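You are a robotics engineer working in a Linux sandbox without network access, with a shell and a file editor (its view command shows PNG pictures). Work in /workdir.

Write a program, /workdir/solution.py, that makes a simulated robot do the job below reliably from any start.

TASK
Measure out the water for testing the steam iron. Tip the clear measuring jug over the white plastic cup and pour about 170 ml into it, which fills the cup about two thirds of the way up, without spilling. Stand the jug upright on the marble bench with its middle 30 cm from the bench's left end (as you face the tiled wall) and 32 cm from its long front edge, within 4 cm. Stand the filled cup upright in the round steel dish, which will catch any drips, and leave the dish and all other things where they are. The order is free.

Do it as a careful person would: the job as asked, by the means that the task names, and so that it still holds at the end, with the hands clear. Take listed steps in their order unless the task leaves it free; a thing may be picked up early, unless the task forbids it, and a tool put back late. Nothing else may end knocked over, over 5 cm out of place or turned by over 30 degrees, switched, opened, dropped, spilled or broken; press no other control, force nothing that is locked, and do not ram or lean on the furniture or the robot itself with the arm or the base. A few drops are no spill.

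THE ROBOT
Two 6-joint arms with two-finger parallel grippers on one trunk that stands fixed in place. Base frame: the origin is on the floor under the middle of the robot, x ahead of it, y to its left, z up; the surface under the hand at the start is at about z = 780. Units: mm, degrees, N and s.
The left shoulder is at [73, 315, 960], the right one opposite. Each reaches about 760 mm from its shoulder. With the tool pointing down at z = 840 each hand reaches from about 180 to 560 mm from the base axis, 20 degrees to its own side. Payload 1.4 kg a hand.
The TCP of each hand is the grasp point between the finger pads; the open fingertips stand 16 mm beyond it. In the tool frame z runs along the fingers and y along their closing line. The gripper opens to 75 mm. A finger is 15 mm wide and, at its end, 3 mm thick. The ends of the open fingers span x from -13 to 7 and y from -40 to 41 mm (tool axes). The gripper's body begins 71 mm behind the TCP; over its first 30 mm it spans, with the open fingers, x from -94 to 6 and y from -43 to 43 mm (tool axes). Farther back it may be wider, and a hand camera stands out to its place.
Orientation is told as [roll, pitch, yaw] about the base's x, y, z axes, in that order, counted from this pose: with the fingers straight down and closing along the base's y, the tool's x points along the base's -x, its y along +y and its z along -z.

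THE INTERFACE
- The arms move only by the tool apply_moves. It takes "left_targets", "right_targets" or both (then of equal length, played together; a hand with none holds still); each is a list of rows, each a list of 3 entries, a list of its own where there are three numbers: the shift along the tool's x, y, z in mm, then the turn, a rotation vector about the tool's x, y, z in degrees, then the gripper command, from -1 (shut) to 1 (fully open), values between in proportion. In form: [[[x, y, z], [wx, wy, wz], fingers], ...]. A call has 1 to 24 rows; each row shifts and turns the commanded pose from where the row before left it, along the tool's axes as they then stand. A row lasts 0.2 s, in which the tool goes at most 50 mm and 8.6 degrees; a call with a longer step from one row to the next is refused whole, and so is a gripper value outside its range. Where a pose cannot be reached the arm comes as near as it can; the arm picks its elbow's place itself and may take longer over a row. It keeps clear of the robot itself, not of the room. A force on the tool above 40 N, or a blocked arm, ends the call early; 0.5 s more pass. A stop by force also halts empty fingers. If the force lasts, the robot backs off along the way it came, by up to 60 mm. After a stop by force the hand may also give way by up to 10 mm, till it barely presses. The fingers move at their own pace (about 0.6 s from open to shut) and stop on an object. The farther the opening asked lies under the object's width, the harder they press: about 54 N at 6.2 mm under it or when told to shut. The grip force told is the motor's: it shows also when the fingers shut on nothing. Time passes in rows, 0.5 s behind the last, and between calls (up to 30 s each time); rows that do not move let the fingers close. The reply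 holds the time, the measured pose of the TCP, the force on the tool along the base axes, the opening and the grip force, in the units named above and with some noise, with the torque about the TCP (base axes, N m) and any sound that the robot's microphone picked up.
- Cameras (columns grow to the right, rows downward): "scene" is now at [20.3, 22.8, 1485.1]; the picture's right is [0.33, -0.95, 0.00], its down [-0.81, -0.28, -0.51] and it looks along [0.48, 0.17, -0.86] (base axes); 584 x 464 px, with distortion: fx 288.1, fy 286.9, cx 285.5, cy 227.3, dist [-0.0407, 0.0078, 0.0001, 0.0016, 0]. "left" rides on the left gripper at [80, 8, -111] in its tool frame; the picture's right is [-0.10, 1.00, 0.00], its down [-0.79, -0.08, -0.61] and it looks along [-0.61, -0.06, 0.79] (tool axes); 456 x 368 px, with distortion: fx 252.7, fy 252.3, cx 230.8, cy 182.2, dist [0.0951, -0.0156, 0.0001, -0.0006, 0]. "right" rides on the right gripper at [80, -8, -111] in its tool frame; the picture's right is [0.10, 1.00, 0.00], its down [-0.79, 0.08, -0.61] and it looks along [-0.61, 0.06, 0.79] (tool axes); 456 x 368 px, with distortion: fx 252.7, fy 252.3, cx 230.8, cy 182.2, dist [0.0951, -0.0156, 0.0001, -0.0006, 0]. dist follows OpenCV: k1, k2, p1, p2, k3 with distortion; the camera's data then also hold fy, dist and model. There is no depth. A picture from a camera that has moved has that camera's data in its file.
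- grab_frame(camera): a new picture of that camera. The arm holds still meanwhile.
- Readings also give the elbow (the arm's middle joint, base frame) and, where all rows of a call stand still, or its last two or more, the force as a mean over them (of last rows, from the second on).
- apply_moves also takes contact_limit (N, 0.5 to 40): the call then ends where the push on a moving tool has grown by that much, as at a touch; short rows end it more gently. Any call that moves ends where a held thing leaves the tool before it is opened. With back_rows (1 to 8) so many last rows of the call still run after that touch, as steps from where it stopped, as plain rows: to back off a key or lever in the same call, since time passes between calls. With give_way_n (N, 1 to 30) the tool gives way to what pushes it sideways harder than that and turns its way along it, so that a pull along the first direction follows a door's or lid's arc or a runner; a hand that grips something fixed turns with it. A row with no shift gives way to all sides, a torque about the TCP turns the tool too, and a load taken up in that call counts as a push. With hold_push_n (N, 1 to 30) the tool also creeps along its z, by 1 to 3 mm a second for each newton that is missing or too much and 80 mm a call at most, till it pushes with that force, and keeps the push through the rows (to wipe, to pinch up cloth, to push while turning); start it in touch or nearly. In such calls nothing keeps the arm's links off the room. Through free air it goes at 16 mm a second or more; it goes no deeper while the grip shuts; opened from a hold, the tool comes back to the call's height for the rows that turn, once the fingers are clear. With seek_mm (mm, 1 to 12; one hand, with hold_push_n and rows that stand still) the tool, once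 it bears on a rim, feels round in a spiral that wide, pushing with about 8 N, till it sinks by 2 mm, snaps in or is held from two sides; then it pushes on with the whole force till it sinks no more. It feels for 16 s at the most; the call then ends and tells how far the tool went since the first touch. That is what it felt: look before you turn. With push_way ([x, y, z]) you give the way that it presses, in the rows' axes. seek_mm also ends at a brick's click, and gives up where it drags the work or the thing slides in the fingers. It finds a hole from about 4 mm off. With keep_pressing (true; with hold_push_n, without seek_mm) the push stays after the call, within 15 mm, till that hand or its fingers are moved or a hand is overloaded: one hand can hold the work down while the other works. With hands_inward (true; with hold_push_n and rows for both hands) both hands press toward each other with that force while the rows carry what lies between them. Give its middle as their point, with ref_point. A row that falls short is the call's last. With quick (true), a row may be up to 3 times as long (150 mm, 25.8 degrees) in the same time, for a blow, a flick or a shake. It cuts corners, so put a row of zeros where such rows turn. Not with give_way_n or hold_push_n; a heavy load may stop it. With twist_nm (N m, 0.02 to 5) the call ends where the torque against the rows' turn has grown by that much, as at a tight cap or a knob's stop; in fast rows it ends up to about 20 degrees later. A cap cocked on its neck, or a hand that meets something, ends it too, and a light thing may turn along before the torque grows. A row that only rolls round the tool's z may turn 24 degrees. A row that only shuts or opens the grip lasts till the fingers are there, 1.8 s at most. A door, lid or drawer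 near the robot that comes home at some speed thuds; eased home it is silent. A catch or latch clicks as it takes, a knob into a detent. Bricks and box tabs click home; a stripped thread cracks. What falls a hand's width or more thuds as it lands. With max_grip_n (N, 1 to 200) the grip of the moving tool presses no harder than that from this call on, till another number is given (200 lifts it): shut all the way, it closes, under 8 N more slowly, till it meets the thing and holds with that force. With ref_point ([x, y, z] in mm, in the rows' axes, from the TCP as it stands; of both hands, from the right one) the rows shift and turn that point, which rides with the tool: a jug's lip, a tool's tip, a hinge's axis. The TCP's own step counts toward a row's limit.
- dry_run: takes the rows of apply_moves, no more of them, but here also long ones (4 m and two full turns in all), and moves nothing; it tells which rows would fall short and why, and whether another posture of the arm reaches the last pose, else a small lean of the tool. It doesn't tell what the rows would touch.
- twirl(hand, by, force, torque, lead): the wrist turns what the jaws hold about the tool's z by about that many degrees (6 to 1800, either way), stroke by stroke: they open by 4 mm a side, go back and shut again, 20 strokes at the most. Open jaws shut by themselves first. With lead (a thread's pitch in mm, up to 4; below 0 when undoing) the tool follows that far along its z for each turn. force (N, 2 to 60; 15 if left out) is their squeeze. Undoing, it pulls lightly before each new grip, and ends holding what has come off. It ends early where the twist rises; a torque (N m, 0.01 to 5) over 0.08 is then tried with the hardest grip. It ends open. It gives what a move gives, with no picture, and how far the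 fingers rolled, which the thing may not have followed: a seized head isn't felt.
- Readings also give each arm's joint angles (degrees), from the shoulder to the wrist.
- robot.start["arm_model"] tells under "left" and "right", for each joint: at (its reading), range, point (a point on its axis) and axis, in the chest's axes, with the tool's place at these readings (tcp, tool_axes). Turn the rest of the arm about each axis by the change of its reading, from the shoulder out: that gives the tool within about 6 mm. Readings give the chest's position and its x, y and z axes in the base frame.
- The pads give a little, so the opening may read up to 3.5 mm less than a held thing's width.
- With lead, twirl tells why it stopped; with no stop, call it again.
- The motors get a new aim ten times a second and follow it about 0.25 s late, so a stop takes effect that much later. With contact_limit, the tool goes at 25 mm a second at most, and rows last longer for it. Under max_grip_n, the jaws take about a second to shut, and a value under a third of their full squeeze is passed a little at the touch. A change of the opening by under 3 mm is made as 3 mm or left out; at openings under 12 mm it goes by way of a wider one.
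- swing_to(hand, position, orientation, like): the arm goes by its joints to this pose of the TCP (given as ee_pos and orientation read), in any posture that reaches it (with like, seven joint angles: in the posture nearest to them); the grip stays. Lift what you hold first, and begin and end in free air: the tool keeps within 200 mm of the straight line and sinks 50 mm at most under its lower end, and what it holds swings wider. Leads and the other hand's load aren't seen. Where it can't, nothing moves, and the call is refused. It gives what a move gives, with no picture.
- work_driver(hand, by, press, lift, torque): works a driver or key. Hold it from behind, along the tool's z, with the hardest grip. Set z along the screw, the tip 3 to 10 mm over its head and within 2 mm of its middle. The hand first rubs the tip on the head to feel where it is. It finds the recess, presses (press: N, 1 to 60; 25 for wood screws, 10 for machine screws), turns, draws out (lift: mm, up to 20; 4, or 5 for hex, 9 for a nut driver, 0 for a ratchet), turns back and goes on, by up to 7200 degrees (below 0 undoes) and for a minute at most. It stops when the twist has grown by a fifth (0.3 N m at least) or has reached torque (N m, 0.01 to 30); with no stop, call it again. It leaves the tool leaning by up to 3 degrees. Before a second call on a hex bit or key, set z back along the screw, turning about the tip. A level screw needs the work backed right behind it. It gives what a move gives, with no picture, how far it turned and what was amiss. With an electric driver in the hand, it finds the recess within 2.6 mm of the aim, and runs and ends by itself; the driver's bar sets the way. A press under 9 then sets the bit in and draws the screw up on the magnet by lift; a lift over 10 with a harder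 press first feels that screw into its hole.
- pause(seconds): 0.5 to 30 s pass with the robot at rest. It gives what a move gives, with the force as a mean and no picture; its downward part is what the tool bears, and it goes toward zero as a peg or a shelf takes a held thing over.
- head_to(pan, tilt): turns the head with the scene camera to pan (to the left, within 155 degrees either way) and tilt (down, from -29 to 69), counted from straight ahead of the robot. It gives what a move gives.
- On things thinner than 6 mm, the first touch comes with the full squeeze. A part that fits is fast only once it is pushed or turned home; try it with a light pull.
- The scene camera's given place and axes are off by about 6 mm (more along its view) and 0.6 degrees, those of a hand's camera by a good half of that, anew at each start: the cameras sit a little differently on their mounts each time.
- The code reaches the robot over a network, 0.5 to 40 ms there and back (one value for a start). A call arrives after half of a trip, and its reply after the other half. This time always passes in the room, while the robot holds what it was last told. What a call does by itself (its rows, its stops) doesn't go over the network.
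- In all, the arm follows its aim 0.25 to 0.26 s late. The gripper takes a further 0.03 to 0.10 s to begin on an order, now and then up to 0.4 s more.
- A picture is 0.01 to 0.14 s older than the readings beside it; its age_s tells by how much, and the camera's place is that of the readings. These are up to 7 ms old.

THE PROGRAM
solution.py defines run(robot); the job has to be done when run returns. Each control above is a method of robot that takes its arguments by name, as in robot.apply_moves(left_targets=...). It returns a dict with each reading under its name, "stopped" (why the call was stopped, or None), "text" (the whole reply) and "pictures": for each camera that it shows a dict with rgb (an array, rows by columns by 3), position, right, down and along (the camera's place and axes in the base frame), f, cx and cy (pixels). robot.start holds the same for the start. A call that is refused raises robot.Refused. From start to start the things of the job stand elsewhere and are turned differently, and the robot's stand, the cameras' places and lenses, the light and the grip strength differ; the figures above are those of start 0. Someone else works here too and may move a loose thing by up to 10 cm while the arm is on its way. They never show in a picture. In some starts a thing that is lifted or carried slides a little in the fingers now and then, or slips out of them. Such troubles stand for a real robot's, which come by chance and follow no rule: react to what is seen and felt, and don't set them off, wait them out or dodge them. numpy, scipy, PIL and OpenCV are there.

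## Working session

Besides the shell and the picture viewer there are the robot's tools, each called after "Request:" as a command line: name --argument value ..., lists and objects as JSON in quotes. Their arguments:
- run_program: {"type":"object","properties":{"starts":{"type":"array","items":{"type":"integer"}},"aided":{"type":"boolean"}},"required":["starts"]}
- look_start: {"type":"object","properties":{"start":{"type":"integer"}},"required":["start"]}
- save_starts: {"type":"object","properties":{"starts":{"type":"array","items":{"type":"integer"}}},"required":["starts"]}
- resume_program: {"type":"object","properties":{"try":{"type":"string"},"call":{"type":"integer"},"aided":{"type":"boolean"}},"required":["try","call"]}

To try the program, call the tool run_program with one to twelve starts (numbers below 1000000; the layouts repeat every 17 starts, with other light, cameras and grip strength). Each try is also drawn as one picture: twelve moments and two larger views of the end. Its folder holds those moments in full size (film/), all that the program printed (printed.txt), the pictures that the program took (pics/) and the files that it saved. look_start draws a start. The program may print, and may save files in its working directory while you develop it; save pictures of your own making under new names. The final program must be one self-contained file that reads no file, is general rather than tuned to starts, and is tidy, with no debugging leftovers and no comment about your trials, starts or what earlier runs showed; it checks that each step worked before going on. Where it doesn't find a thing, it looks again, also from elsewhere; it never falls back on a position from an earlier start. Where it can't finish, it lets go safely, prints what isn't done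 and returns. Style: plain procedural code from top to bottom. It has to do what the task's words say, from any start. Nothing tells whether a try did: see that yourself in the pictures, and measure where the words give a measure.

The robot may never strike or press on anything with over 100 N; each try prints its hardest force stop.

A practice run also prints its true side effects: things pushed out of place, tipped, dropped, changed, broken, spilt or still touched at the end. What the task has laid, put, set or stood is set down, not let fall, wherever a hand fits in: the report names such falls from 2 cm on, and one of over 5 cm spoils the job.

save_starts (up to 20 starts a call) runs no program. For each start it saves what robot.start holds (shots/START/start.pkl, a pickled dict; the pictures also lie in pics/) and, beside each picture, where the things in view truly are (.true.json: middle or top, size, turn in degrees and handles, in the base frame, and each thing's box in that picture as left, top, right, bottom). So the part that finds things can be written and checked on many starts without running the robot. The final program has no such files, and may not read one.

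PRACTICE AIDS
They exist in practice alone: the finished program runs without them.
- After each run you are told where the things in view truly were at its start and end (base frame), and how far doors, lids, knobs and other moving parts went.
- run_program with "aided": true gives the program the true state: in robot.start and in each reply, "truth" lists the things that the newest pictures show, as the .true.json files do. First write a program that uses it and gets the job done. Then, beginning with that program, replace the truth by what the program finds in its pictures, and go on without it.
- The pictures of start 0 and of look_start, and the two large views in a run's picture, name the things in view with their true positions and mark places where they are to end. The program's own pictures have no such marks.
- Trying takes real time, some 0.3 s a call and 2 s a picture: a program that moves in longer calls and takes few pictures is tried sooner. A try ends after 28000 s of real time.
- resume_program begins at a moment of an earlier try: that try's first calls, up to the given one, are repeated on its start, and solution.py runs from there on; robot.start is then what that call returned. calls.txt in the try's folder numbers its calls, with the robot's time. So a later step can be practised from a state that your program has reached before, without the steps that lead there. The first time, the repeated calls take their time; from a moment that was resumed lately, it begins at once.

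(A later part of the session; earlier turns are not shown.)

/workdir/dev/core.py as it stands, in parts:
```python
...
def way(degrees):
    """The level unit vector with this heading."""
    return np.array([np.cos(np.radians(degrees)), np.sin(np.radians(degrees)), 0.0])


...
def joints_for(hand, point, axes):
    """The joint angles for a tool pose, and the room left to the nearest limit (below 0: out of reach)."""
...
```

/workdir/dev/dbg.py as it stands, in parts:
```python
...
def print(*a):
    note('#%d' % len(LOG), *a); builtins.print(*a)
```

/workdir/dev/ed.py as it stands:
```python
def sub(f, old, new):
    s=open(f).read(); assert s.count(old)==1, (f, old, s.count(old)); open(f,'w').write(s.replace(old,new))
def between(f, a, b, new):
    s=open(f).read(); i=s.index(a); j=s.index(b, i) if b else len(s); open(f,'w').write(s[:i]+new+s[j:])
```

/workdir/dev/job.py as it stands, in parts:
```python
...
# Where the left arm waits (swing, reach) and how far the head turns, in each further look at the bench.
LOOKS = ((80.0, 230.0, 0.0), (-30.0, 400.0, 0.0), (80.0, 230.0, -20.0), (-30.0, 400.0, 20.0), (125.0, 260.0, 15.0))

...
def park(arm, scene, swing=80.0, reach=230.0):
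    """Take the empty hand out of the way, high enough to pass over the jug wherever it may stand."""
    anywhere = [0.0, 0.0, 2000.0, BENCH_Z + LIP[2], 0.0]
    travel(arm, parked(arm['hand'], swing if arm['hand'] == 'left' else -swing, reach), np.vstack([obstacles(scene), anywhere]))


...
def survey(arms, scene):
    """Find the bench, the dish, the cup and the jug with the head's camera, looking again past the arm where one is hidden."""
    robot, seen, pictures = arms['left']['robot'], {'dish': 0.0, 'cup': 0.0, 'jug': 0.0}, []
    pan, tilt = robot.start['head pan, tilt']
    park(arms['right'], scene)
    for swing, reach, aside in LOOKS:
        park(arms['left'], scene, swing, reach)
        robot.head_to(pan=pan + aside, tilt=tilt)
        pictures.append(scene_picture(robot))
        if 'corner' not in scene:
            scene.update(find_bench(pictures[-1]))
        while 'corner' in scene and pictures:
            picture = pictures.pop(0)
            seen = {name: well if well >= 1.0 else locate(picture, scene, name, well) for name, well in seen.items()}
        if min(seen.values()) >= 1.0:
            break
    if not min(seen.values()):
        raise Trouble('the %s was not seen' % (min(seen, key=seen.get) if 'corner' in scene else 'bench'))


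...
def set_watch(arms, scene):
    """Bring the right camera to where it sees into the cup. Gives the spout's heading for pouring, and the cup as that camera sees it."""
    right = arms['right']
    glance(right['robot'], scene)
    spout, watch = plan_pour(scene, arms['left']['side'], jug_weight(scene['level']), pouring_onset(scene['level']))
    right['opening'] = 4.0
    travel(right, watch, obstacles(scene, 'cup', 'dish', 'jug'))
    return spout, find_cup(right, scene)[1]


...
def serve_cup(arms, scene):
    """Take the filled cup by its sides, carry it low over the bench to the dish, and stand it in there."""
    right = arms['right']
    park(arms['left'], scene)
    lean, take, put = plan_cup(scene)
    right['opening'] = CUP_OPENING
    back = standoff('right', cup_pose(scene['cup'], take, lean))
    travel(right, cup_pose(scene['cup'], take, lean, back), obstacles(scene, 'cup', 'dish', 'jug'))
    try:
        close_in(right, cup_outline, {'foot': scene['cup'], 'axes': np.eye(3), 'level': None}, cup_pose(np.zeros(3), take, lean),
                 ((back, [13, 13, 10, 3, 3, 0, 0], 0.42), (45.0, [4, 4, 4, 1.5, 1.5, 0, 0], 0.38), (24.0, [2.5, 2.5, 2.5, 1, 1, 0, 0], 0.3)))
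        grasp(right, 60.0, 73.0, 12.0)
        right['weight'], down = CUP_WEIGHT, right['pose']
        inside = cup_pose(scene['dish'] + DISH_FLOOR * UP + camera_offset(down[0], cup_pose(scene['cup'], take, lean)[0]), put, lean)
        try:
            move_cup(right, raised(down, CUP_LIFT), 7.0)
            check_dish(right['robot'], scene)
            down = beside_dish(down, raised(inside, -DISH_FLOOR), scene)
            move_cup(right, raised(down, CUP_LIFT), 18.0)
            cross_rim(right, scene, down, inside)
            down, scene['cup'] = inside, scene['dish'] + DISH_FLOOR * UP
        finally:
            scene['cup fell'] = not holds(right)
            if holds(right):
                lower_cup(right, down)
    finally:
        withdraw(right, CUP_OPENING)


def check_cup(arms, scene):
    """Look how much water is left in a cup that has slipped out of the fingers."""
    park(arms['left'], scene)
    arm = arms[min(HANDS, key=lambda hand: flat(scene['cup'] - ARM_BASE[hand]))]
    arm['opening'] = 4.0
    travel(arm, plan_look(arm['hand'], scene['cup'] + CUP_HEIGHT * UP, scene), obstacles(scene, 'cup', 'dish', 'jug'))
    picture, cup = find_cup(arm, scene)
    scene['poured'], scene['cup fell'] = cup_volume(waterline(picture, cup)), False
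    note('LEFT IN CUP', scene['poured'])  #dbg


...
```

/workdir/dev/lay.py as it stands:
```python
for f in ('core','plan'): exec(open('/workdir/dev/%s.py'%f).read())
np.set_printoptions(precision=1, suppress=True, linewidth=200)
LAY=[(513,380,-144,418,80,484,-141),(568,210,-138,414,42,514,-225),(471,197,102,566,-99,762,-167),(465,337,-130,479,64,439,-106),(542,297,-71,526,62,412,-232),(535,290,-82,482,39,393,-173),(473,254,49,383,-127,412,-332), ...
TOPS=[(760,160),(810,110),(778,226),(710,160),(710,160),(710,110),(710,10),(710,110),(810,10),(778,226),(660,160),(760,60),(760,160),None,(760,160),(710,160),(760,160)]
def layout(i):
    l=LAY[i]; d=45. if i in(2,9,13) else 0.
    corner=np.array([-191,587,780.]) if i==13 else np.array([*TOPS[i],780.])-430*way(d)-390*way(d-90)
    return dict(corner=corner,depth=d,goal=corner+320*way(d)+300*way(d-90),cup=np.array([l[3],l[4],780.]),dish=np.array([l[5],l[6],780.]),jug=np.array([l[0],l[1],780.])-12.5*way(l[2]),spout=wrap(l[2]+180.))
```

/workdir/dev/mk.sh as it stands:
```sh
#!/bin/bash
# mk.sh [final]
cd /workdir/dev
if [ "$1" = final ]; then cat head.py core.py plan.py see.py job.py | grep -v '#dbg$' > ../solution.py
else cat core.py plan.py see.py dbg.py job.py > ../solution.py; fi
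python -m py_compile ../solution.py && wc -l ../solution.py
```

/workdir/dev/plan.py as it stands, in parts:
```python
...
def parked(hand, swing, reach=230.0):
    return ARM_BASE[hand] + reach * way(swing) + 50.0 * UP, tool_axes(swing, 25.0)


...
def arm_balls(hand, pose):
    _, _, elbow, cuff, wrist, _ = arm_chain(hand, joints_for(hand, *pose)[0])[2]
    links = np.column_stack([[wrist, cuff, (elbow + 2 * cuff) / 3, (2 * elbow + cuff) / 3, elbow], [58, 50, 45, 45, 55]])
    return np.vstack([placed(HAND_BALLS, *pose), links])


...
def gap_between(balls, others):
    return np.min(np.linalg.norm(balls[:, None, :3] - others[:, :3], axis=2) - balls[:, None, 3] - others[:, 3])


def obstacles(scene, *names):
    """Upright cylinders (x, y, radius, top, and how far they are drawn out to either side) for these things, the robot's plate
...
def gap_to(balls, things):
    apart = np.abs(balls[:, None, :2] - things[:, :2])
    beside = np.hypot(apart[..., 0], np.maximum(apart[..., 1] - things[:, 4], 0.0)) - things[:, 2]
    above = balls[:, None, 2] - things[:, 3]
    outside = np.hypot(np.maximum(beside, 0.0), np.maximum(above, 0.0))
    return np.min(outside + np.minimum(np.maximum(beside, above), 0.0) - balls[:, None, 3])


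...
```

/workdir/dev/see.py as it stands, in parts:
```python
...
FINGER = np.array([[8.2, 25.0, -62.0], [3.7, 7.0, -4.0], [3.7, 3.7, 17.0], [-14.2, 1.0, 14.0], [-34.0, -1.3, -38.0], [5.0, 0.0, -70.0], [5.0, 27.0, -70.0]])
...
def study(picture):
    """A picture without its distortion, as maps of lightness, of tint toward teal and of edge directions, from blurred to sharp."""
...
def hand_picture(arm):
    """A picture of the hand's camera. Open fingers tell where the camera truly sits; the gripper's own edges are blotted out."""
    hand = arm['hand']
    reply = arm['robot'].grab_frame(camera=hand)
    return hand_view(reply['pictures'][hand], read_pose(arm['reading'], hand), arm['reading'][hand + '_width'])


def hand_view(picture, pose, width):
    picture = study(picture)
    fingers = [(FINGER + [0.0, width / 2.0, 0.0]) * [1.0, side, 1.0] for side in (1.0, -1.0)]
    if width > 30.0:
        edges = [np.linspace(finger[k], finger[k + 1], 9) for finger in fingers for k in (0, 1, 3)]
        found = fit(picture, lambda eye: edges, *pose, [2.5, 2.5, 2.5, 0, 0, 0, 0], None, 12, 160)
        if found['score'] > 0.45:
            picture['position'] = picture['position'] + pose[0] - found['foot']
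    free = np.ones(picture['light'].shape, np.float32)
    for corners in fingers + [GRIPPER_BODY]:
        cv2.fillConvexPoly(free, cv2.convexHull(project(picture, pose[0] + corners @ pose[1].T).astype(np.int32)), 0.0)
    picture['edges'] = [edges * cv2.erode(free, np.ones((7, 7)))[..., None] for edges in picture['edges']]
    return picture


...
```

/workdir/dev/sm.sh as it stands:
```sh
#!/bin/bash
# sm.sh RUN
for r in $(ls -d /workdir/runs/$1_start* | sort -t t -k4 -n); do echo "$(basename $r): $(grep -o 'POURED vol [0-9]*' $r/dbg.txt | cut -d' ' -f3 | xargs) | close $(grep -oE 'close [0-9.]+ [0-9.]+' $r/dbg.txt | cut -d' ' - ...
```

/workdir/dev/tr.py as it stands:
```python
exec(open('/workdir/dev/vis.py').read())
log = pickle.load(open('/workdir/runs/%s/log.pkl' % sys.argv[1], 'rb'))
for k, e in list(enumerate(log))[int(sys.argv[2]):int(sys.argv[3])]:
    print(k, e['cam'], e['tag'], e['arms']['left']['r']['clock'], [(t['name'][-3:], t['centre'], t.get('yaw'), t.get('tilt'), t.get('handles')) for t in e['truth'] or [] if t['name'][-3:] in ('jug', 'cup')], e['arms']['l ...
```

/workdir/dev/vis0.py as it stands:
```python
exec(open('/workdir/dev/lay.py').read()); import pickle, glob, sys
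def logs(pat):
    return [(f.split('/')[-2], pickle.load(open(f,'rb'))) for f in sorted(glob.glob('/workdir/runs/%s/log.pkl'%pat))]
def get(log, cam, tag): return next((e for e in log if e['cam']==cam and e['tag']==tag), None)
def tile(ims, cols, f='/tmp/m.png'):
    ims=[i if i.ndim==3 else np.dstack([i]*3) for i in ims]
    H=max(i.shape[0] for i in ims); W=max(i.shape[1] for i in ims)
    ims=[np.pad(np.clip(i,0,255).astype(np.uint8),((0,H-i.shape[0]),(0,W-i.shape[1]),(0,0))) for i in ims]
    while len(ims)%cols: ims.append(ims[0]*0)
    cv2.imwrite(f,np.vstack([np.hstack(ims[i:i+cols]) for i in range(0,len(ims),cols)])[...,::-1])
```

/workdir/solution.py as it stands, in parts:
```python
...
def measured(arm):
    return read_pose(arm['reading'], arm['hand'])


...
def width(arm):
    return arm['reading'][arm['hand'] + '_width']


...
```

Request:
run_program --starts '[59,60,61,62,63,64,65,66,67,68,69,70]' --aided true

```text
start 59: the program ran to its end; ended at 190 s after 140 calls; force stops 0; side effects: none; picture: runs/064_start59/film.png
truly, at the start (base frame, mm): measuring jug middle [527.0, 253.0, 852.0], turned 99.0 degrees; plastic cup middle [451.0, -69.0, 830.0], turned -98.0 degrees; marble bench top top [810.0, 10.0, 780.0], turned -90.0 degrees; screw dish top [444.0, -238.0, 794.0], turned -10.0 degrees; steel parts dish middle [444.0, -238.0, 801.0], turned -10.0 degrees
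truly, at the end (base frame, mm): measuring jug middle [696.0, 115.0, 852.0], turned 73.0 degrees; plastic cup middle [445.0, -239.0, 844.0], turned -95.0 degrees; marble bench top top [810.0, 10.0, 780.0], turned -90.0 degrees; screw dish top [444.0, -238.0, 794.0], turned -10.0 degrees
truly, parts that move: large fibre router front antenna turns from 4 (shut) to 95 (open) degrees: 4.4 at the start, 4.4 to 4.4 on the way, 4.4 at the end

start 60: the program ran to its end; ended at 190 s after 138 calls; force stops 0; side effects: none; picture: runs/064_start60/film.png
truly, at the start (base frame, mm): measuring jug middle [574.0, 79.0, 852.0], turned 118.0 degrees; plastic cup middle [578.0, -133.0, 830.0], turned -106.0 degrees; marble bench top top [778.0, 226.0, 780.0], turned -45.0 degrees; screw dish top [744.0, -231.0, 794.0], turned -96.0 degrees; steel parts dish middle [744.0, -231.0, 801.0], turned -96.0 degrees
truly, at the end (base frame, mm): measuring jug middle [643.0, 214.0, 852.0], turned 88.0 degrees; plastic cup middle [735.0, -223.0, 844.0], turned -118.0 degrees; marble bench top top [778.0, 226.0, 780.0], turned -45.0 degrees
truly, parts that move: large fibre router front antenna turns from 4 (shut) to 95 (open) degrees: 4.4 at the start, 4.4 to 4.4 on the way, 4.4 at the end

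start 61: the program ran to its end; ended at 236 s after 152 calls; force stops 0; side effects: none; picture: runs/064_start61/film.png
truly, at the start (base frame, mm): measuring jug middle [453.0, 272.0, 852.0], turned -94.0 degrees; plastic cup middle [415.0, 98.0, 830.0], turned 126.0 degrees; marble bench top top [660.0, 160.0, 780.0], turned -90.0 degrees; screw dish top [364.0, -211.0, 794.0], turned 2.0 degrees; steel parts dish middle [364.0, -211.0, 801.0], turned 2.0 degrees; iron heel cover middle [792.0, -393.0, 813.0], turned -112.0 degrees; iron soleplate middle [763.0, -485.0, 815.0], turned 147.0 degrees; bit case lid middle [829.0, -250.0, 819.0], turned to -0.0 degrees (shut 0.0, open 165.0); screwdriver bit case middle [826.0, -242.0, 810.0], turned -63.0 degrees
truly, at the end (base frame, mm): measuring jug middle [556.0, 235.0, 852.0], turned -139.0 degrees; plastic cup middle [356.0, -204.0, 844.0], turned 135.0 degrees; marble bench top top [660.0, 160.0, 780.0], turned -90.0 degrees; steel parts dish middle [364.0, -211.0, 801.0], turned 2.0 degrees
truly, parts that move: bit case lid turns from 0 (shut) to 165 (open) degrees: -0 at the start, -0 to -0 on the way, -0 at the end; large fibre router front antenna turns from 4 (shut) to 95 (open) degrees: 4.4 at the start, 4.4 to 4.4 on the way, 4.4 at the end

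start 62: the program ran to its end; ended at 197 s after 142 calls; force stops 0; side effects: none; picture: runs/064_start62/film.png
truly, at the start (base frame, mm): measuring jug middle [422.0, 161.0, 852.0], turned -162.0 degrees; plastic cup middle [415.0, -47.0, 830.0], turned 115.0 degrees; marble bench top top [760.0, 60.0, 780.0], turned -90.0 degrees; screw dish top [509.0, -297.0, 794.0], turned -166.0 degrees; steel parts dish middle [509.0, -297.0, 801.0], turned -166.0 degrees
truly, at the end (base frame, mm): measuring jug middle [662.0, 145.0, 852.0], turned -111.0 degrees; plastic cup middle [502.0, -302.0, 844.0], turned 74.0 degrees; marble bench top top [760.0, 60.0, 780.0], turned -90.0 degrees
truly, parts that move: large fibre router front antenna turns from 4 (shut) to 95 (open) degrees: 4.4 at the start, 4.4 to 4.4 on the way, 4.4 at the end; bit case lid turns from 0 (shut) to 165 (open) degrees: -0 at the start, -0 to -0 on the way, -0 at the end

start 63: the program ran to its end; ended at 234 s after 169 calls; force stops 0; side effects: none; picture: runs/064_start63/film.png
truly, at the start (base frame, mm): measuring jug middle [512.0, 399.0, 852.0], turned 133.0 degrees; plastic cup middle [427.0, 83.0, 830.0], turned 139.0 degrees; marble bench top top [760.0, 160.0, 780.0], turned -90.0 degrees; screw dish top [434.0, -165.0, 794.0], turned -87.0 degrees; steel parts dish middle [434.0, -165.0, 801.0], turned -87.0 degrees
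truly, at the end (base frame, mm): measuring jug middle [657.0, 248.0, 852.0], turned 97.0 degrees; plastic cup middle [440.0, -163.0, 844.0], turned 104.0 degrees; marble bench top top [760.0, 160.0, 780.0], turned -90.0 degrees; screw dish top [434.0, -165.0, 794.0], turned -87.0 degrees
truly, parts that move: large fibre router front antenna turns from 4 (shut) to 95 (open) degrees: 4.4 at the start, 4.4 to 4.4 on the way, 4.4 at the end
A step did not work: the cup has slid in the fingers

start 64: the program ran to its end; ended at 361 s after 234 calls; force stops 0; side effects: none; picture: runs/064_start64/film.png
truly, at the start (base frame, mm): measuring jug middle [127.0, 587.0, 852.0], turned 131.0 degrees; plastic cup middle [277.0, 202.0, 830.0], turned -39.0 degrees; screw dish top [456.0, 149.0, 794.0], turned -81.0 degrees; steel parts dish middle [456.0, 149.0, 801.0], turned -81.0 degrees
truly, at the end (base frame, mm): measuring jug middle [246.0, 594.0, 852.0], turned 123.0 degrees; plastic cup middle [453.0, 149.0, 844.0], turned -71.0 degrees; steel parts dish middle [456.0, 149.0, 801.0], turned -81.0 degrees
truly, parts that move: large fibre router front antenna turns from 4 (shut) to 95 (open) degrees: 4.4 at the start, 4.4 to 4.4 on the way, 4.4 at the end; bit case lid turns from 0 (shut) to 165 (open) degrees: -0 at the start, -0 to -0 on the way, -0 at the end

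start 65: the program ran to its end; ended at 190 s after 140 calls; force stops 0; side effects: none; picture: runs/064_start65/film.png
truly, at the start (base frame, mm): measuring jug middle [532.0, 253.0, 852.0], turned 37.0 degrees; plastic cup middle [430.0, 71.0, 830.0], turned -112.0 degrees; marble bench top top [760.0, 160.0, 780.0], turned -90.0 degrees; screw dish top [406.0, -160.0, 794.0], turned 63.0 degrees; steel parts dish middle [406.0, -160.0, 801.0], turned 63.0 degrees
truly, at the end (base frame, mm): measuring jug middle [648.0, 257.0, 852.0], turned 92.0 degrees; plastic cup middle [410.0, -162.0, 844.0], turned -115.0 degrees; marble bench top top [760.0, 160.0, 780.0], turned -90.0 degrees
truly, parts that move: large fibre router front antenna turns from 4 (shut) to 95 (open) degrees: 4.4 at the start, 4.4 to 4.4 on the way, 4.4 at the end

start 66: the program ran to its end; ended at 252 s after 171 calls; force stops 0; side effects: none; picture: runs/064_start66/film.png
truly, at the start (base frame, mm): measuring jug middle [428.0, 267.0, 852.0], turned 118.0 degrees; plastic cup middle [473.0, -24.0, 830.0], turned 48.0 degrees; marble bench top top [710.0, 160.0, 780.0], turned -90.0 degrees; screw dish top [430.0, -216.0, 794.0], turned -20.0 degrees; steel parts dish middle [430.0, -216.0, 801.0], turned -20.0 degrees; iron heel cover middle [842.0, -393.0, 813.0], turned -112.0 degrees
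truly, at the end (base frame, mm): measuring jug middle [597.0, 251.0, 852.0], turned 89.0 degrees; plastic cup middle [429.0, -216.0, 844.0], turned 58.0 degrees; marble bench top top [710.0, 160.0, 780.0], turned -90.0 degrees
truly, parts that move: large fibre router front antenna turns from 4 (shut) to 95 (open) degrees: 4.4 at the start, 4.4 to 4.4 on the way, 4.4 at the end; bit case lid turns from 0 (shut) to 165 (open) degrees: -0 at the start, -0 to -0 on the way, -0 at the end

start 67: the program ran to its end; ended at 365 s after 208 calls; force stops 0; side effects: none; picture: runs/064_start67/film.png
truly, at the start (base frame, mm): measuring jug middle [600.0, 232.0, 852.0], turned -157.0 degrees; plastic cup middle [582.0, 80.0, 830.0], turned 141.0 degrees; marble bench top top [760.0, 160.0, 780.0], turned -90.0 degrees; screw dish top [465.0, -233.0, 794.0], turned -99.0 degrees; steel parts dish middle [465.0, -233.0, 801.0], turned -99.0 degrees
truly, at the end (base frame, mm): measuring jug middle [655.0, 232.0, 852.0], turned -126.0 degrees; plastic cup middle [463.0, -228.0, 844.0], turned 140.0 degrees; marble bench top top [760.0, 160.0, 780.0], turned -90.0 degrees
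truly, parts that move: large fibre router front antenna turns from 4 (shut) to 95 (open) degrees: 4.4 at the start, 4.4 to 4.4 on the way, 4.4 at the end; bit case lid turns from 0 (shut) to 165 (open) degrees: -0 at the start, -0 to -0 on the way, -0 at the end
A step did not work: the left hand lost its hold
A step did not work: the cup has slid in the fingers

start 68: the program ran to its end; ended at 250 s after 171 calls; force stops 0; side effects: none; picture: runs/064_start68/film.png
truly, at the start (base frame, mm): measuring jug middle [513.0, 380.0, 852.0], turned -144.0 degrees; plastic cup middle [418.0, 80.0, 830.0], turned -14.0 degrees; marble bench top top [760.0, 160.0, 780.0], turned -90.0 degrees; screw dish top [484.0, -141.0, 794.0], turned 176.0 degrees; steel parts dish middle [484.0, -141.0, 801.0], turned 176.0 degrees
truly, at the end (base frame, mm): measuring jug middle [659.0, 262.0, 852.0], turned -96.0 degrees; plastic cup middle [484.0, -151.0, 844.0], turned -38.0 degrees; marble bench top top [760.0, 160.0, 780.0], turned -90.0 degrees; screw dish top [484.0, -141.0, 794.0], turned 176.0 degrees
truly, parts that move: large fibre router front antenna turns from 4 (shut) to 95 (open) degrees: 4.4 at the start, 4.4 to 4.4 on the way, 4.4 at the end
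A step did not work: the jug has slid in the fingers

start 69: the program ran to its end; ended at 208 s after 145 calls; force stops 0; side effects: none; picture: runs/064_start69/film.png
truly, at the start (base frame, mm): measuring jug middle [568.0, 210.0, 852.0], turned -138.0 degrees; plastic cup middle [414.0, 42.0, 830.0], turned 167.0 degrees; marble bench top top [810.0, 110.0, 780.0], turned -90.0 degrees; screw dish top [514.0, -225.0, 794.0], turned -90.0 degrees; steel parts dish middle [514.0, -225.0, 801.0], turned -90.0 degrees
truly, at the end (base frame, mm): measuring jug middle [715.0, 197.0, 852.0], turned -108.0 degrees; plastic cup middle [509.0, -223.0, 844.0], turned 132.0 degrees; marble bench top top [810.0, 110.0, 780.0], turned -90.0 degrees
truly, parts that move: large fibre router front antenna turns from 4 (shut) to 95 (open) degrees: 4.4 at the start, 4.4 to 4.4 on the way, 4.4 at the end

start 70: the program ran to its end; ended at 186 s after 136 calls; force stops 0; side effects: none; picture: runs/064_start70/film.png
truly, at the start (base frame, mm): measuring jug middle [471.0, 197.0, 852.0], turned 102.0 degrees; plastic cup middle [566.0, -99.0, 830.0], turned 93.0 degrees; marble bench top top [778.0, 226.0, 780.0], turned -45.0 degrees; screw dish top [762.0, -167.0, 794.0], turned -18.0 degrees; steel parts dish middle [762.0, -167.0, 801.0], turned -18.0 degrees
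truly, at the end (base frame, mm): measuring jug middle [649.0, 225.0, 852.0], turned 90.0 degrees; plastic cup middle [767.0, -166.0, 844.0], turned 80.0 degrees; marble bench top top [778.0, 226.0, 780.0], turned -45.0 degrees; screw dish top [762.0, -167.0, 794.0], turned -18.0 degrees
truly, parts that move: large fibre router front antenna turns from 4 (shut) to 95 (open) degrees: 4.4 at the start, 4.4 to 4.4 on the way, 4.4 at the end
```

```bash
cd /workdir/dev; ./sm.sh 064
```

```text
064_start59: 174 | close 0.56 0.51 0.66 0.7 0.72 | over 0.61 | watch 0.7 | jugfit 0.41 cupfit 0.56
064_start60: 169 | close 0.62 0.65 0.63 0.66 0.63 | over 0.63 | watch 0.65 | jugfit 0.37 cupfit 0.59
064_start61: 172 | close 0.53 0.41 0.79 0.68 0.69 | over 0.55 | watch 0.67 | jugfit 0.51 cupfit 0.55
064_start62: 172 | close 0.61 0.46 0.71 0.7 0.74 | over 0.64 | watch 0.65 | jugfit 0.50 cupfit 0.58
064_start63: 174 | close 0.51 0.5 0.63 0.67 0.65 0.63 0.62 0.66 | over 0.54 | watch 0.68 | jugfit 0.34 cupfit 0.53
     WIDTH 69.50 72.20 11.60 [1.9 1.8 1.2]
     A step did not work: the cup has slid in the fingers
064_start64: 179 | close 0.5 0.52 0.56 0.5 0.73 0.67 0.75 | over 0.54 0.47 | watch 0.62 | jugfit 0.38 cupfit 0.55
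064_start65: 169 | close 0.56 0.57 0.64 0.66 0.66 | over 0.56 | watch 0.7 | jugfit 0.31 cupfit 0.59
064_start66: 172 | close 0.5 0.51 0.7 0.66 0.65 | over 0.54 | watch 0.69 | jugfit 0.41 cupfit 0.60
064_start67: 174 | close 0.59 0.48 0.6 0.45 0.66 0.74 0.71 0.75 0.68 0.66 | over 0.62 0.59 | watch 0.69 0.71 | jugfit 0.40 cupfit 0.58
     STOP swing_to stopped (left hand): the held thing left the tool; the commanded pose is now the measured one
     WIDTH 9.80 0.00 43.70 [14.3 -1.8 29.8]
     A step did not work: the left hand lost its hold
     WIDTH 69.10 71.50 12.30 [0.  1.7 0.5]
     A step did not work: the cup has slid in the fingers
064_start68: 177 | close 0.57 0.45 0.4 0.41 0.65 0.7 0.67 | over 0.53 0.52 | watch 0.56 | jugfit 0.45 cupfit 0.52
     WIDTH 9.80 12.60 1.20 [ 0.1 -0.9  1.1]
     TRUE [[659.0, 262.0, 853.0], -95.0, 1] slid True
     A step did not work: the jug has slid in the fingers
064_start69: 175 | close 0.51 0.53 0.64 0.73 0.71 | over 0.69 | watch 0.66 | jugfit 0.42 cupfit 0.57
064_start70: 172 | close 0.59 0.55 0.72 0.7 0.69 | over 0.65 | watch 0.69 | jugfit 0.40 cupfit 0.65
```

```bash
cd /workdir/dev; grep -E "^scan|jug off|TRUE|POURED|over 0" ../runs/064_start64/dbg.txt | cut -c1-170; echo; grep -E "^scan|jug off" ../runs/064_start66/dbg.txt | cut -c1-150; echo; grep -v "^scan" ../runs/064_start67/dbg.txt | head -14 | cut -c1-170; python tr.py 064_start67 2 8 | cut -c1-200
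```

```text
scan dish [(([470.8, 146.5, 779.9]), (0.8), None), False]
scan cup [(([290.2, 201.6, 778.7]), (0.5), None), False]
scan jug [None, False]
scan jug [(([147.4, 569.7, 781.1]), (0.58), 82), False]
jug off [-120.2  -24.3    0. ] cup off [-180.6   55.1    0. ]
[0.54 0.54 0.55 0.54] over 0.54 [-11.4  25.3  13.4] -50.94 82.21
scan dish [(([470.7, 146.5, 780. ]), (0.8), None), (([470.7, 146.6, 780. ]), (0.8), None)]
scan cup [(([290.2, 201.8, 778.6]), (0.5), None), (([289.6, 201.5, 780. ]), (0.5), None)]
POURED vol 179 cup 0.63 hold [ 10.9 -19.7   4. ] offset [ 0.   0.  11.3]
scan dish [(([470.7, 146.4, 780. ]), (0.78), None), (([470.6, 146.4, 780. ]), (0.78), None)]
scan cup [(([290.4, 201.9, 779.1]), (0.52), None), (([289.9, 201.6, 780. ]), (0.52), None)]
TRUE [[271.0, 590.0, 854.0], 123.0, 2] slid False
scan dish [(([470.8, 146.5, 780. ]), (0.8), None), (([470.8, 146.5, 780. ]), (0.8), None)]
scan cup [(([291. , 201.9, 778. ]), (0.48), None), (([289.8, 201.5, 780. ]), (0.47), None)]
scan jug [None, None]
scan jug [None, None]
scan jug [None, None]
scan jug [(([289.4, 579.7, 780. ]), (0.38), 60), None]
scan jug [None, None]
jug off [24.2 -9.4  0. ] cup off [-179.8   55.5    0. ]
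[0.45 0.46 0.45 0.44] over 0.47 [-3.5 10.6 13.5] -58.66 59.29
scan dish [(([471.8, 149.7, 780.5]), (0.8), None), (([472.2, 149.7, 780. ]), (0.8), None)]
scan cup [(([290.8, 205. , 779.1]), (0.47), None), (([290.3, 204.8, 780. ]), (0.46), None)]
TRUE [[246.0, 595.0, 853.0], 123.0, 2] slid False
scan dish [(([470.5, 146.4, 780.3]), (0.79), None), (([470.7, 146.5, 780. ]), (0.8), None)]
scan cup [(([290.6, 201.8, 778.5]), (0.48), None), (([289.9, 201.5, 780. ]), (0.47), None)]
scan jug [None, None]
scan jug [(([264.4, 577.3, 780.1]), (0.41), 61), None]
scan jug [None, None]
scan jug [(([263.8, 579.1, 783.2]), (0.5), 62), (([265.6, 582.5, 780. ]), (0.49), 61)]
jug off [ -1.3 -10.    0. ] cup off [-180.1   55.3    0. ]
scan dish [None, (([472.7, 149.8, 780. ]), (0.49), None)]
scan dish [None, (([473.5, 149.9, 780. ]), (0.33), None)]
scan dish [(([473.3, 151.2, 780. ]), (0.51), None), (([473., 151., 780.]), (0.51), None)]
scan dish [(([470.3, 146.5, 780.2]), (0.5), None), (([471.1, 146.5, 780. ]), (0.51), None)]
scan cup [(([467.1, 147.5, 794.3]), (0.6), None), (([467.3, 147.6, 794. ]), (0.6), None)]
scan jug [None, None]
scan jug [(([264.1, 577.1, 780.4]), (0.42), 61), None]
scan jug [None, None]
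scan jug [(([264.4, 579.8, 782.7]), (0.49), 62), (([265.4, 582.8, 780. ]), (0.49), 61)]
jug off [-0.7 -9.2  0. ] cup off [-4.  1. 14.]

scan dish [(([ 435.1, -218.3,  779.5]), (0.8), None), False]
scan cup [(([480.1, -23.7, 779.3]), (0.43), None), False]
scan jug [(([440.1, 254.7, 781.1]), (0.42), 85), False]
scan jug [None, None]
scan jug [(([440.9, 253.5, 780.1]), (0.42), 86), None]
scan jug [(([438. , 255.3, 779.9]), (0.36), 85), None]
scan jug [(([437.8, 254.2, 781.1]), (0.41), 87), None]
jug off [-170.9    4.7    0. ] cup off [ 45.  194.5   0. ]
scan dish [(([ 433.2, -217.4,  780.2]), (0.79), None), (([ 433.5, -217.5,  780. ]), (0.79), None)]
scan cup [(([478.9, -23.5, 778.9]), (0.42), None), None]
scan dish [(([ 433.3, -217.6,  780.1]), (0.79), None), (([ 433.5, -217.6,  780. ]), (0.79), None)]
scan cup [(([479.1, -23.4, 779. ]), (0.42), None), None]
scan dish [(([ 435. , -218.3,  779.5]), (0.79), None), (([ 434.4, -218.1,  780. ]), (0.8), None)]
scan cup [(([479.7, -23.8, 779.7]), (0.41), None), None]
scan jug [(([601.6, 234.4, 782.6]), (0.44), 63), None]
scan cup [(([480.2, -24.2, 779.5]), (0.4), None), None]
scan cup [(([481.3, -25.2, 779.4]), (0.46), None), (([480.9, -25.2, 780. ]), (0.46), None)]
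jug off [-3.9 -9.6  0. ] cup off [ 46.9 193.    0. ]
scan dish [None, None]
scan dish [None, None]
scan dish [(([ 436.4, -220. ,  780. ]), (0.52), None), (([ 435.2, -219.3,  780. ]), (0.51), None)]
scan dish [(([ 432.7, -217.1,  780.4]), (0.52), None), (([ 433.2, -217.4,  780. ]), (0.51), None)]
scan cup [(([ 434.7, -217.6,  794.4]), (0.39), None), (([ 435.1, -217.7,  794. ]), (0.55), None)]
scan jug [(([602.3, 235.1, 781.7]), (0.45), 63), None]
jug off [-3.2 -8.9  0. ] cup off [ 2.4 -0.6 14. ]

jug off [-44.7 -11.1   0. ] cup off [118.5 314.3   0. ]
[0.62 0.62 0.62 0.24] over 0.62 [-16.7   3.7  -9.6] 23.83 82.44
[0.59 0.58 0.58 0.58] [0.58 0.58 0.58 0.58] close 80.00 0.59 [6.2 1.4 7.4] [-0.2  3.5 -0.1] 79.18
close 42.00 0.48 [-6.2 -0.6  3.5] [ 0.9  0.2 -0.1] 77.91
 46.1 l grasp [535.2 193.5 850. ] e [ 1.5 -0.4  1.7] [ 0.2 -1.1 -0.6] trim [-0.1  0.1 -0.3 -1.2  0.8 -0.4] w 9.80
[0.69 0.69 0.22 0.22] watch 0.69 [-7.3 -2.1  4. ] [0.3 0.3 0.6] onset 48.82
 72.7 l lifted [529.3 194.6 880.2] e [ -4.4   0.7 -10.1] [0.4 2.4 0.9] trim [-0.  -0.4 -0.5 -1.3 -0.4  0.1] w 9.80
STOP swing_to stopped (left hand): the held thing left the tool; the commanded pose is now the measured one
WIDTH 9.80 0.00 43.70 [14.3 -1.8 29.8]
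  then 0.00 43.40 [14.3 -1.9 29.8]
#6 A step did not work: the left hand lost its hold
jug off [-108.8  -12.8    0. ] cup off [118.5 314.3   0. ]
[0.56 0.56 0.55 0.16] over 0.59 [-18.3   7.2  -6. ] 30.68 82.85
[0.60 0.59 0.60 0.59] [0.60 0.60 0.59 0.59] close 80.00 0.6 [ 8.6 -0.6 11.1] [-0.5  3.5 -3. ] 79.76
2 left serve_jug close_in 31.6 [('jug', [600.0, 232.0, 852.0], -157.0, 0, [[525.0, 201.0, 860.0]]), ('cup', [582.0, 80.0, 830.0], 141.0, 0, None)] [491.7, 276.7, 847.5]
3 left serve_jug close_in 38.5 [('jug', [600.0, 232.0, 852.0], -157.0, 0, [[525.0, 201.0, 860.0]]), ('cup', [582.0, 80.0, 830.0], 141.0, 0, None)] [516.4, 239.7, 844.8]
4 scene serve_jug 46.1 [('jug', [601.0, 230.0, 853.0], -155.0, 1, [[529.0, 195.0, 862.0]]), ('cup', [582.0, 80.0, 830.0], 141.0, 0, None)] [535.2, 193.5, 850.0]
5 right serve_jug 68.2 [('jug', [602.0, 229.0, 853.0], -155.0, 1, [[530.0, 195.0, 862.0]]), ('cup', [582.0, 80.0, 830.0], 141.0, 0, None)] [535.7, 193.3, 849.9]
6 scene survey 100.2 [('jug', [535.0, 231.0, 852.0], -149.0, 0, [[466.0, 190.0, 860.0]]), ('cup', [582.0, 80.0, 830.0], 141.0, 0, None)] [97.2, 532.1, 1014.8]
7 left serve_jug 106.8 [('jug', [535.0, 231.0, 852.0], -149.0, 0, [[466.0, 190.0, 860.0]]), ('cup', [582.0, 80.0, 830.0], 141.0, 0, None)] [491.0, 244.4, 1016.9]
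```

```bash
cd /workdir/dev; cat > sc.py <<'E'
import re,glob,sys,collections
R=collections.defaultdict(list)
for f in sorted(sum([glob.glob('/workdir/runs/%s_start*/dbg.txt'%r) for r in sys.argv[1:]],[])):
    st=int(f.split('start')[1].split('/')[0]); cur=collections.defaultdict(list); out=[]
    for l in open(f):
        m=re.match(r'scan (\w+) (.*)',l)
        if m: cur[m[1]].append(max([float(x) for x in re.findall(r'\]\), \((0\.\d+)\)',m[2])] or [0]))
        if l.startswith('jug off') or 'was not seen' in l:
            out.append('%.2f/%d'%(max(cur['jug'] or [0]),len(cur['jug']))+('!' if 'not seen' in l else '')); cur=collections.defaultdict(list)
    R[st%17].append('%d: '%st+' '.join(out))
for k in sorted(R): print(k,' | '.join(R[k]))
E
python sc.py 057 059 061 064 | cut -c1-250
```

```text
0 34: 0.49/1 0.51/1 0.51/1 | 51: 0.52/1 0.52/1 0.56/1 0.56/1 | 68: 0.51/1 0.49/1 0.49/1 0.50/1
1 35: 0.52/1 0.53/1 0.54/1 | 52: 0.56/1 0.58/1 0.58/1 0.58/1 | 69: 0.47/1 0.52/1 0.50/1
2 36: 0.49/1 0.51/1 0.53/1 0.52/1 0.52/1 0.52/1 0.53/1 0.51/1 0.52/1 0.51/1 0.52/1 | 36: 0.49/1 0.51/1 0.50/1 | 53: 0.55/1 0.56/1 0.57/1 | 70: 0.59/1 0.57/1 0.56/1
3 37: 0.56/1 0.57/1 0.57/1 | 54: 0.57/1 0.56/1 0.57/1 0.57/1 0.57/1
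4 38: 0.47/1 0.48/1 0.46/1 0.48/1 0.45/1 0.44/1 0.48/1 0.48/1 | 38: 0.47/1 0.48/1 0.49/1 | 55: 0.50/1 0.52/1 0.52/1 0.52/1
5 39: 0.45/1 0.45/1 0.45/1 | 56: 0.51/1 0.53/1 0.53/1
6 40: 0.61/1 0.57/1 0.57/1 | 57: 0.59/1 0.54/1 0.54/1 0.54/1 0.54/1 0.54/1 0.54/1 0.54/1 0.54/1 0.54/1 0.54/1
7 41: 0.58/1 0.60/1 0.60/1 | 58: 0.54/1 0.55/1 0.55/1
8 25: 0.48/1 0.47/1 0.47/1 | 42: 0.48/1 0.50/1 0.51/1 | 59: 0.44/1 0.47/1 0.48/1
9 26: 0.60/1 0.59/1 0.59/1 | 43: 0.61/1 0.61/1 0.61/1 | 60: 0.62/1 0.59/1 0.59/1
10 27: 0.60/1 0.60/1 0.60/1 | 44: 0.43/1 0.46/1 0.46/1 0.46/1 0.46/1 | 61: 0.55/1 0.60/1 0.60/1
11 45: 0.58/1 0.57/1 0.57/1 | 62: 0.52/1 0.52/1 0.53/1
12 29: 0.49/1 0.49/1 0.50/1 | 46: 0.50/1 0.51/1 0.52/1 | 63: 0.54/1 0.52/1 0.53/1 0.53/1
13 30: 0.47/2 0.47/2 0.37/5 0.42/5 0.40/5 | 47: 0.51/2 0.46/3 0.46/3 | 64: 0.58/2 0.38/5 0.50/4 0.49/4
14 31: 0.56/1 0.56/1 0.56/1 0.56/1 | 48: 0.48/1 0.46/1 0.45/1 | 65: 0.52/1 0.51/1 0.50/1
15 32: 0.46/1 0.51/1 0.52/1 0.51/1 0.52/1 0.51/1 0.52/1 0.51/1 0.51/1 0.51/1 0.52/1 | 32: 0.46/1 0.49/1 0.50/1 | 49: 0.47/1 0.57/1 0.57/1 | 66: 0.42/5 0.44/1 0.45/1
16 33: 0.43/1 0.45/1 0.44/1 | 50: 0.54/1 0.54/1 0.54/1 | 67: 0.53/1 0.51/1 0.52/1 0.52/1 0.51/1
```

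```bash
cd /workdir/dev; python tr.py 064_start64 26 40 | cut -c1-60 | grep survey | head -5; k=$(python tr.py 064_start64 20 45 | grep survey | head -5 | cut -d' ' -f1 | xargs | tr ' ' ','); python - <<E
exec(open('/workdir/dev/vis.py').read())
log = pickle.load(open('/workdir/runs/064_start64/log.pkl', 'rb'))
ims=[log[k]['pic']['rgb'] for k in ($k)]
cv2.imwrite('/tmp/m.png', np.vstack([np.hstack(ims[:3]), np.hstack(ims[3:]+[ims[0]*0])])[..., ::-1])
E
```

```text
31 scene survey 151.8 [('jug', [270.0, 589.0, 852.0], 124.0,
32 scene survey 160.9 [('jug', [270.0, 589.0, 852.0], 124.0,
33 scene survey 169.6 [('jug', [270.0, 589.0, 852.0], 124.0,
34 scene survey 178.5 [('jug', [270.0, 589.0, 852.0], 124.0,
35 scene survey 188.9 [('jug', [270.0, 589.0, 852.0], 124.0,
```

View /tmp/m.png

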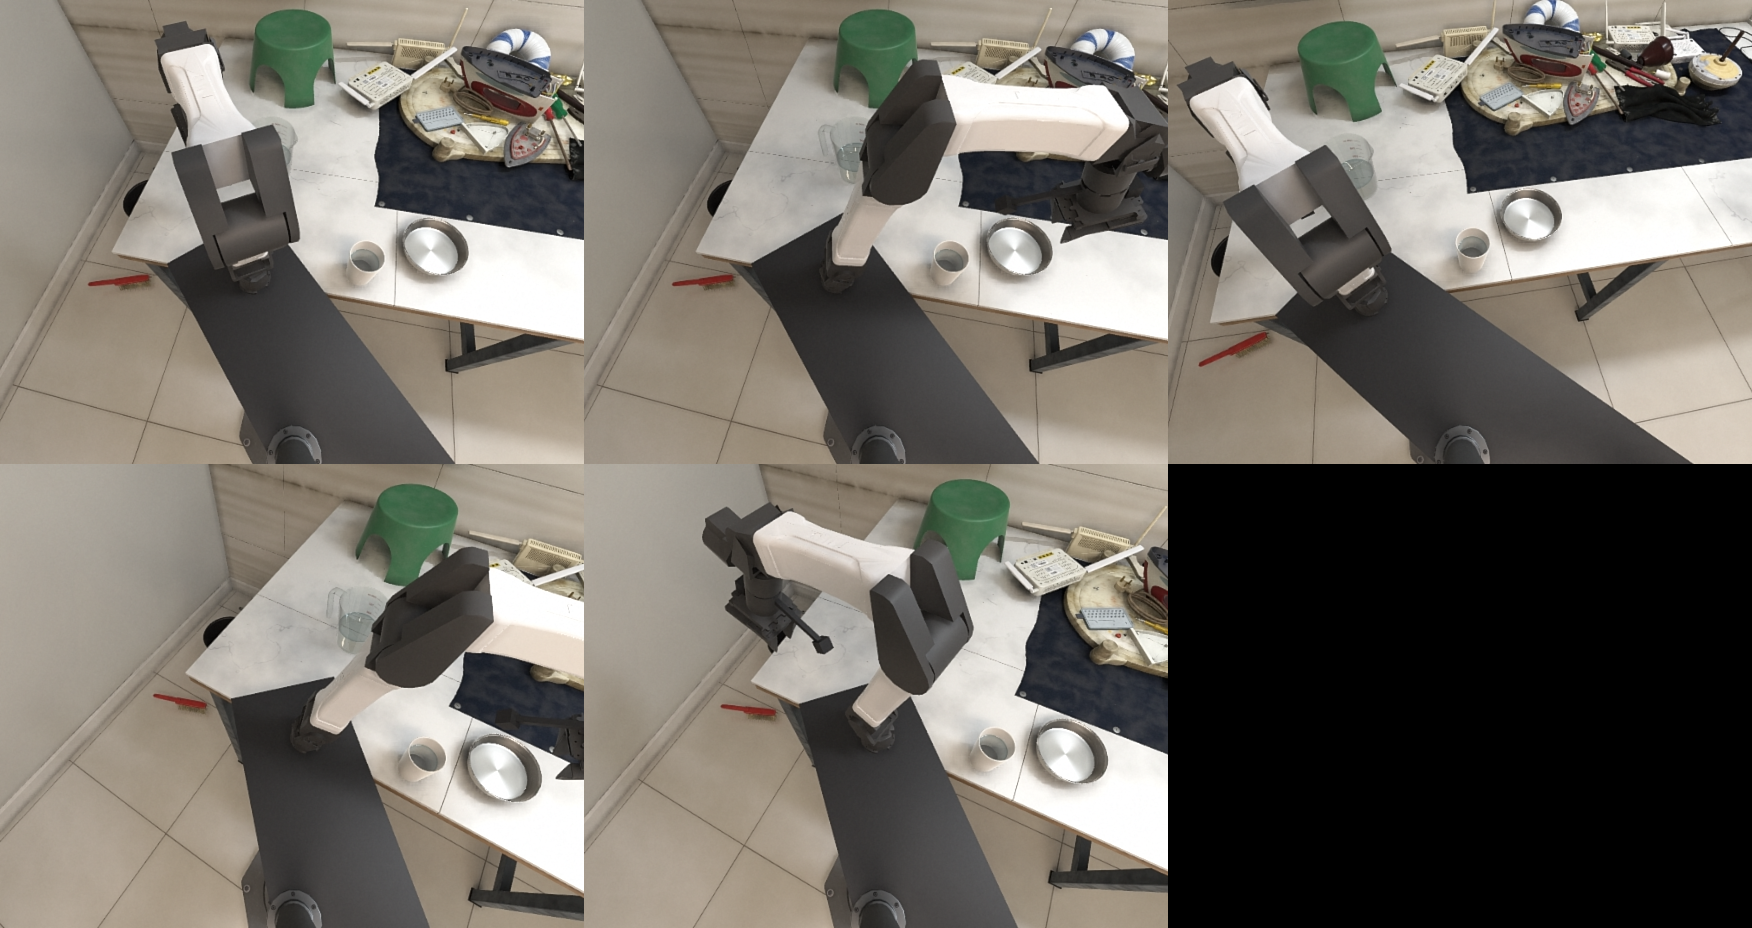

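```bash
cd /workdir/dev; cat > /tmp/p.py <<'E'
exec(open('/workdir/dev/lay.py').read())
for s,r in ((-30,400),(-30,480),(-30,520),(-35,520),(-40,520),(130,400)):
    p=parked('left',s,r); q,room=joints_for('left',*p); b=arm_balls('left',p)
    eye=np.array([20,23,1485.]); out=[]
    for t in ([255,595,850.],[135,578,850.]):
        d=t-eye; d/=np.linalg.norm(d); pts=np.vstack([b[:,:3], np.linspace([60,300,960],b[-1,:3],6)])-eye
        out.append(np.linalg.norm(pts-np.outer(pts@d,d),axis=1).min().round())
    print(s,r,p[0].round(),q.round(),round(room),out,'other arm',gap_between(b,arm_balls('right',parked('right',-80))).round(), 'lowest', (b[:,2]-b[:,3]).min().round(),
      'back', [int(gap_to(b,obstacles(layout(i)))) for i in (2,6,10,13)])
E
python /tmp/p.py
```

```text
-30 400 [ 406.  100. 1010.] [-30.  15.  82.  58.  -0.   0.] 30 [np.float64(19.0), np.float64(54.0)] other arm 359.0 lowest 990.0 back [225, 225, 225, 225]
-30 480 [ 476.   60. 1010.] [-30.  37.  50.  68.   0.  -0.] 13 [np.float64(98.0), np.float64(113.0)] other arm 355.0 lowest 990.0 back [235, 235, 232, 235]
-30 520 [ 510.   40. 1010.] [-30.  57.  14.  84.  -0.   0.] -14 [np.float64(143.0), np.float64(136.0)] other arm 359.0 lowest 990.0 back [198, 198, 198, 198]
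-35 520 [ 486.    2. 1010.] [-35.  57.  14.  84.   0.  -0.] -14 [np.float64(149.0), np.float64(139.0)] other arm 338.0 lowest 990.0 back [192, 192, 192, 192]
-40 520 [ 458.  -34. 1010.] [-40.  57.  14.  84.   0.   0.] -14 [np.float64(154.0), np.float64(141.0)] other arm 312.0 lowest 990.0 back [186, 186, 186, 186]
130 400 [-197.  606. 1010.] [130.  15.  82.  58.   0.   0.] 18 [np.float64(124.0), np.float64(60.0)] other arm 480.0 lowest 990.0 back [178, 178, 178, 178]
```

```bash
cd /workdir/dev; python - <<'E'
exec(open('/workdir/dev/vis.py').read())
log = pickle.load(open('/workdir/runs/064_start64/log.pkl', 'rb'))
p=log[31]['pic']; K=np.array([[p['f'],0,p['cx']],[0,p['fy'],p['cy']],[0,0,1]])
for px in ((5,385),(70,262),(135,143)):
    u=cv2.undistortPoints(np.array([[px]],float),K,np.array(p['dist']))[0,0]
    d=np.array([*u,1])@np.array([p['right'],p['down'],p['along']]); o=np.array(p['position']); x=o-d*o[2]/d[2]
    print(x, 'left of the bench end', (x-np.array([-191,587,0]))@way(135))
E
```

```text
[-964.3  789.9    0. ] left of the bench end 690.2472874774728
[-562.8 1215.5   -0. ] left of the bench end 707.3249658441447
[  15.3 1830.     0. ] left of the bench end 733.0164511309491
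```

```bash
cd /workdir/dev; grep -n "hand_view" *.py | grep -v "^see"; python - <<'E'
from ed import *
sub('job.py', "LOOKS = ((80.0, 230.0, 0.0), (-30.0, 400.0, 0.0), (80.0, 230.0, -20.0), (-30.0, 400.0, 20.0), (125.0, 260.0, 15.0))", "LOOKS = ((80.0, 230.0, 0.0), (-35.0, 480.0, 0.0), (80.0, 230.0, -20.0), (-35.0, 480.0, 20.0), (130.0, 400.0, 15.0))")
sub('job.py', "            break\n    if not min(seen.values()):", "            break\n    park(arms['left'], scene)\n    if not min(seen.values()):")
sub('job.py', "    right = arms['right']\n    park(arms['left'], scene)\n    lean, take, put", "    right = arms['right']\n    lean, take, put")
sub('job.py', '''fingers."""\n    park(arms['left'], scene)\n    arm = arms''', '''fingers."""\n    arm = arms''')
between('see.py', "    hand = arm['hand']\n    reply = arm['robot'].grab_frame(camera=hand)", "    fingers = [(FINGER", '''    picture, pose = study(arm['robot'].grab_frame(camera=arm['hand'])['pictures'][arm['hand']]), measured(arm)
''')
sub('see.py', "fingers = [(FINGER + [0.0, width / 2.0, 0.0])", "fingers = [(FINGER + [0.0, width(arm) / 2.0, 0.0])")
sub('see.py', "    if width > 30.0:", "    if width(arm) > 30.0:")
E
cat vis.py | head -12; cat > head.py <<'E'
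"""Pour 170 ml from the measuring jug into the cup, stand the jug at its place on the bench and the cup in the steel dish.

The head's camera finds the bench's corner, the dish, the cup and the jug. The left hand takes the jug by its handle and tips
it over the cup, while the right hand's camera watches the lip and the rising water; then it stands the jug at its place. The
right hand carries the cup into the dish. After each step the bench is surveyed again, and what is still undone is done next.

Things are found by fitting their outlines to a picture's edges. A pose is a pair: a point, and a matrix with the axes as its
columns. Units are mm, degrees, N, ml and s, in the base frame unless other axes are named.
"""
E
./mk.sh final; python - <<'E'
import ast,re,collections
s=open('/workdir/solution.py').read(); t=ast.parse(s)
names=collections.Counter(n.id for n in ast.walk(t) if isinstance(n,ast.Name) and isinstance(n.ctx,ast.Load))
top=[n.name for n in t.body if isinstance(n,(ast.FunctionDef,ast.ClassDef))]+[x.id for n in t.body if isinstance(n,ast.Assign) for tg in n.targets for x in ast.walk(tg) if isinstance(x,ast.Name)]
print('unused',[n for n in top if not names[n]])
import builtins
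for f in t.body:
    if isinstance(f,ast.FunctionDef):
        st={n.id for n in ast.walk(f) if isinstance(n,ast.Name) and isinstance(n.ctx,ast.Store)}|{a.arg for n in ast.walk(f) if isinstance(n,ast.arguments) for a in n.args+([n.vararg] if n.vararg else [])+([n.kwarg] if n.kwarg else [])}|{n.name for n in ast.walk(f) if isinstance(n,ast.ExceptHandler)}
        ld={n.id for n in ast.walk(f) if isinstance(n,ast.Name) and isinstance(n.ctx,ast.Load)}
        if st-ld-{'_'}-{None}: print(f.name,'unused local',st-ld-{'_'})
        if st&set(top): print(f.name,'shadows',st&set(top))
        u=ld-st-set(top)-set(dir(builtins))-{'np','cv2','itertools','time','Rotation','Slerp'}
        if u: print(f.name,'undefined',u)
print(collections.Counter(min(len(l)//10*10,200) for l in s.split('\n') if len(l)>120))
E
```

```text
vis.py:19:    r = e['arms'][e['cam']]['r']; return hand_view(e['pic'], read_pose(r, e['cam']), r[e['cam'] + '_width'])
exec(open('/workdir/dev/vis0.py').read()); exec(open('/workdir/dev/see.py').read()); import time
def draw(pic, kind, f, sc=2, col=(255, 0, 0), im=None):
    if im is None: im = cv2.resize(pic['rgb'], None, fx=sc, fy=sc, interpolation=cv2.INTER_CUBIC)
    P = pieces_of(kind((pic['position'] - f['foot']) @ f['axes']) + (water_outline((pic['position'] - f['foot']) @ f['axes'], f['level']) if f.get('level') else [])).mean(1) @ f['axes'].T + f['foot']
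    for u in project(pic, P): cv2.circle(im, (int(round(u[0] * sc + sc / 2 - .5)), int(round(u[1] * sc + sc / 2 - .5))), 1, col, -1)
    return im
def crop(im, pic, P, half, sc=2):
    u = project(pic, P) * sc; return cv2.getRectSubPix(im, (2 * half, 2 * half), (float(int(u[0])) + .5, float(int(u[1])) + .5))
def bystart(pat): return sorted(logs(pat), key=lambda k: int(k[0].split('start')[1]))
def true_jug(e, log):
    for ee in log[:[id(y) for y in log].index(id(e)) + 1][::-1]:
        for t in ee['truth'] or []:
1219 ../solution.py
unused ['run']
hand_picture unused local {'eye'}
close_in unused local {'last'}
Counter({120: 49, 130: 24, 140: 13, 150: 6, 160: 1, 170: 1})
```

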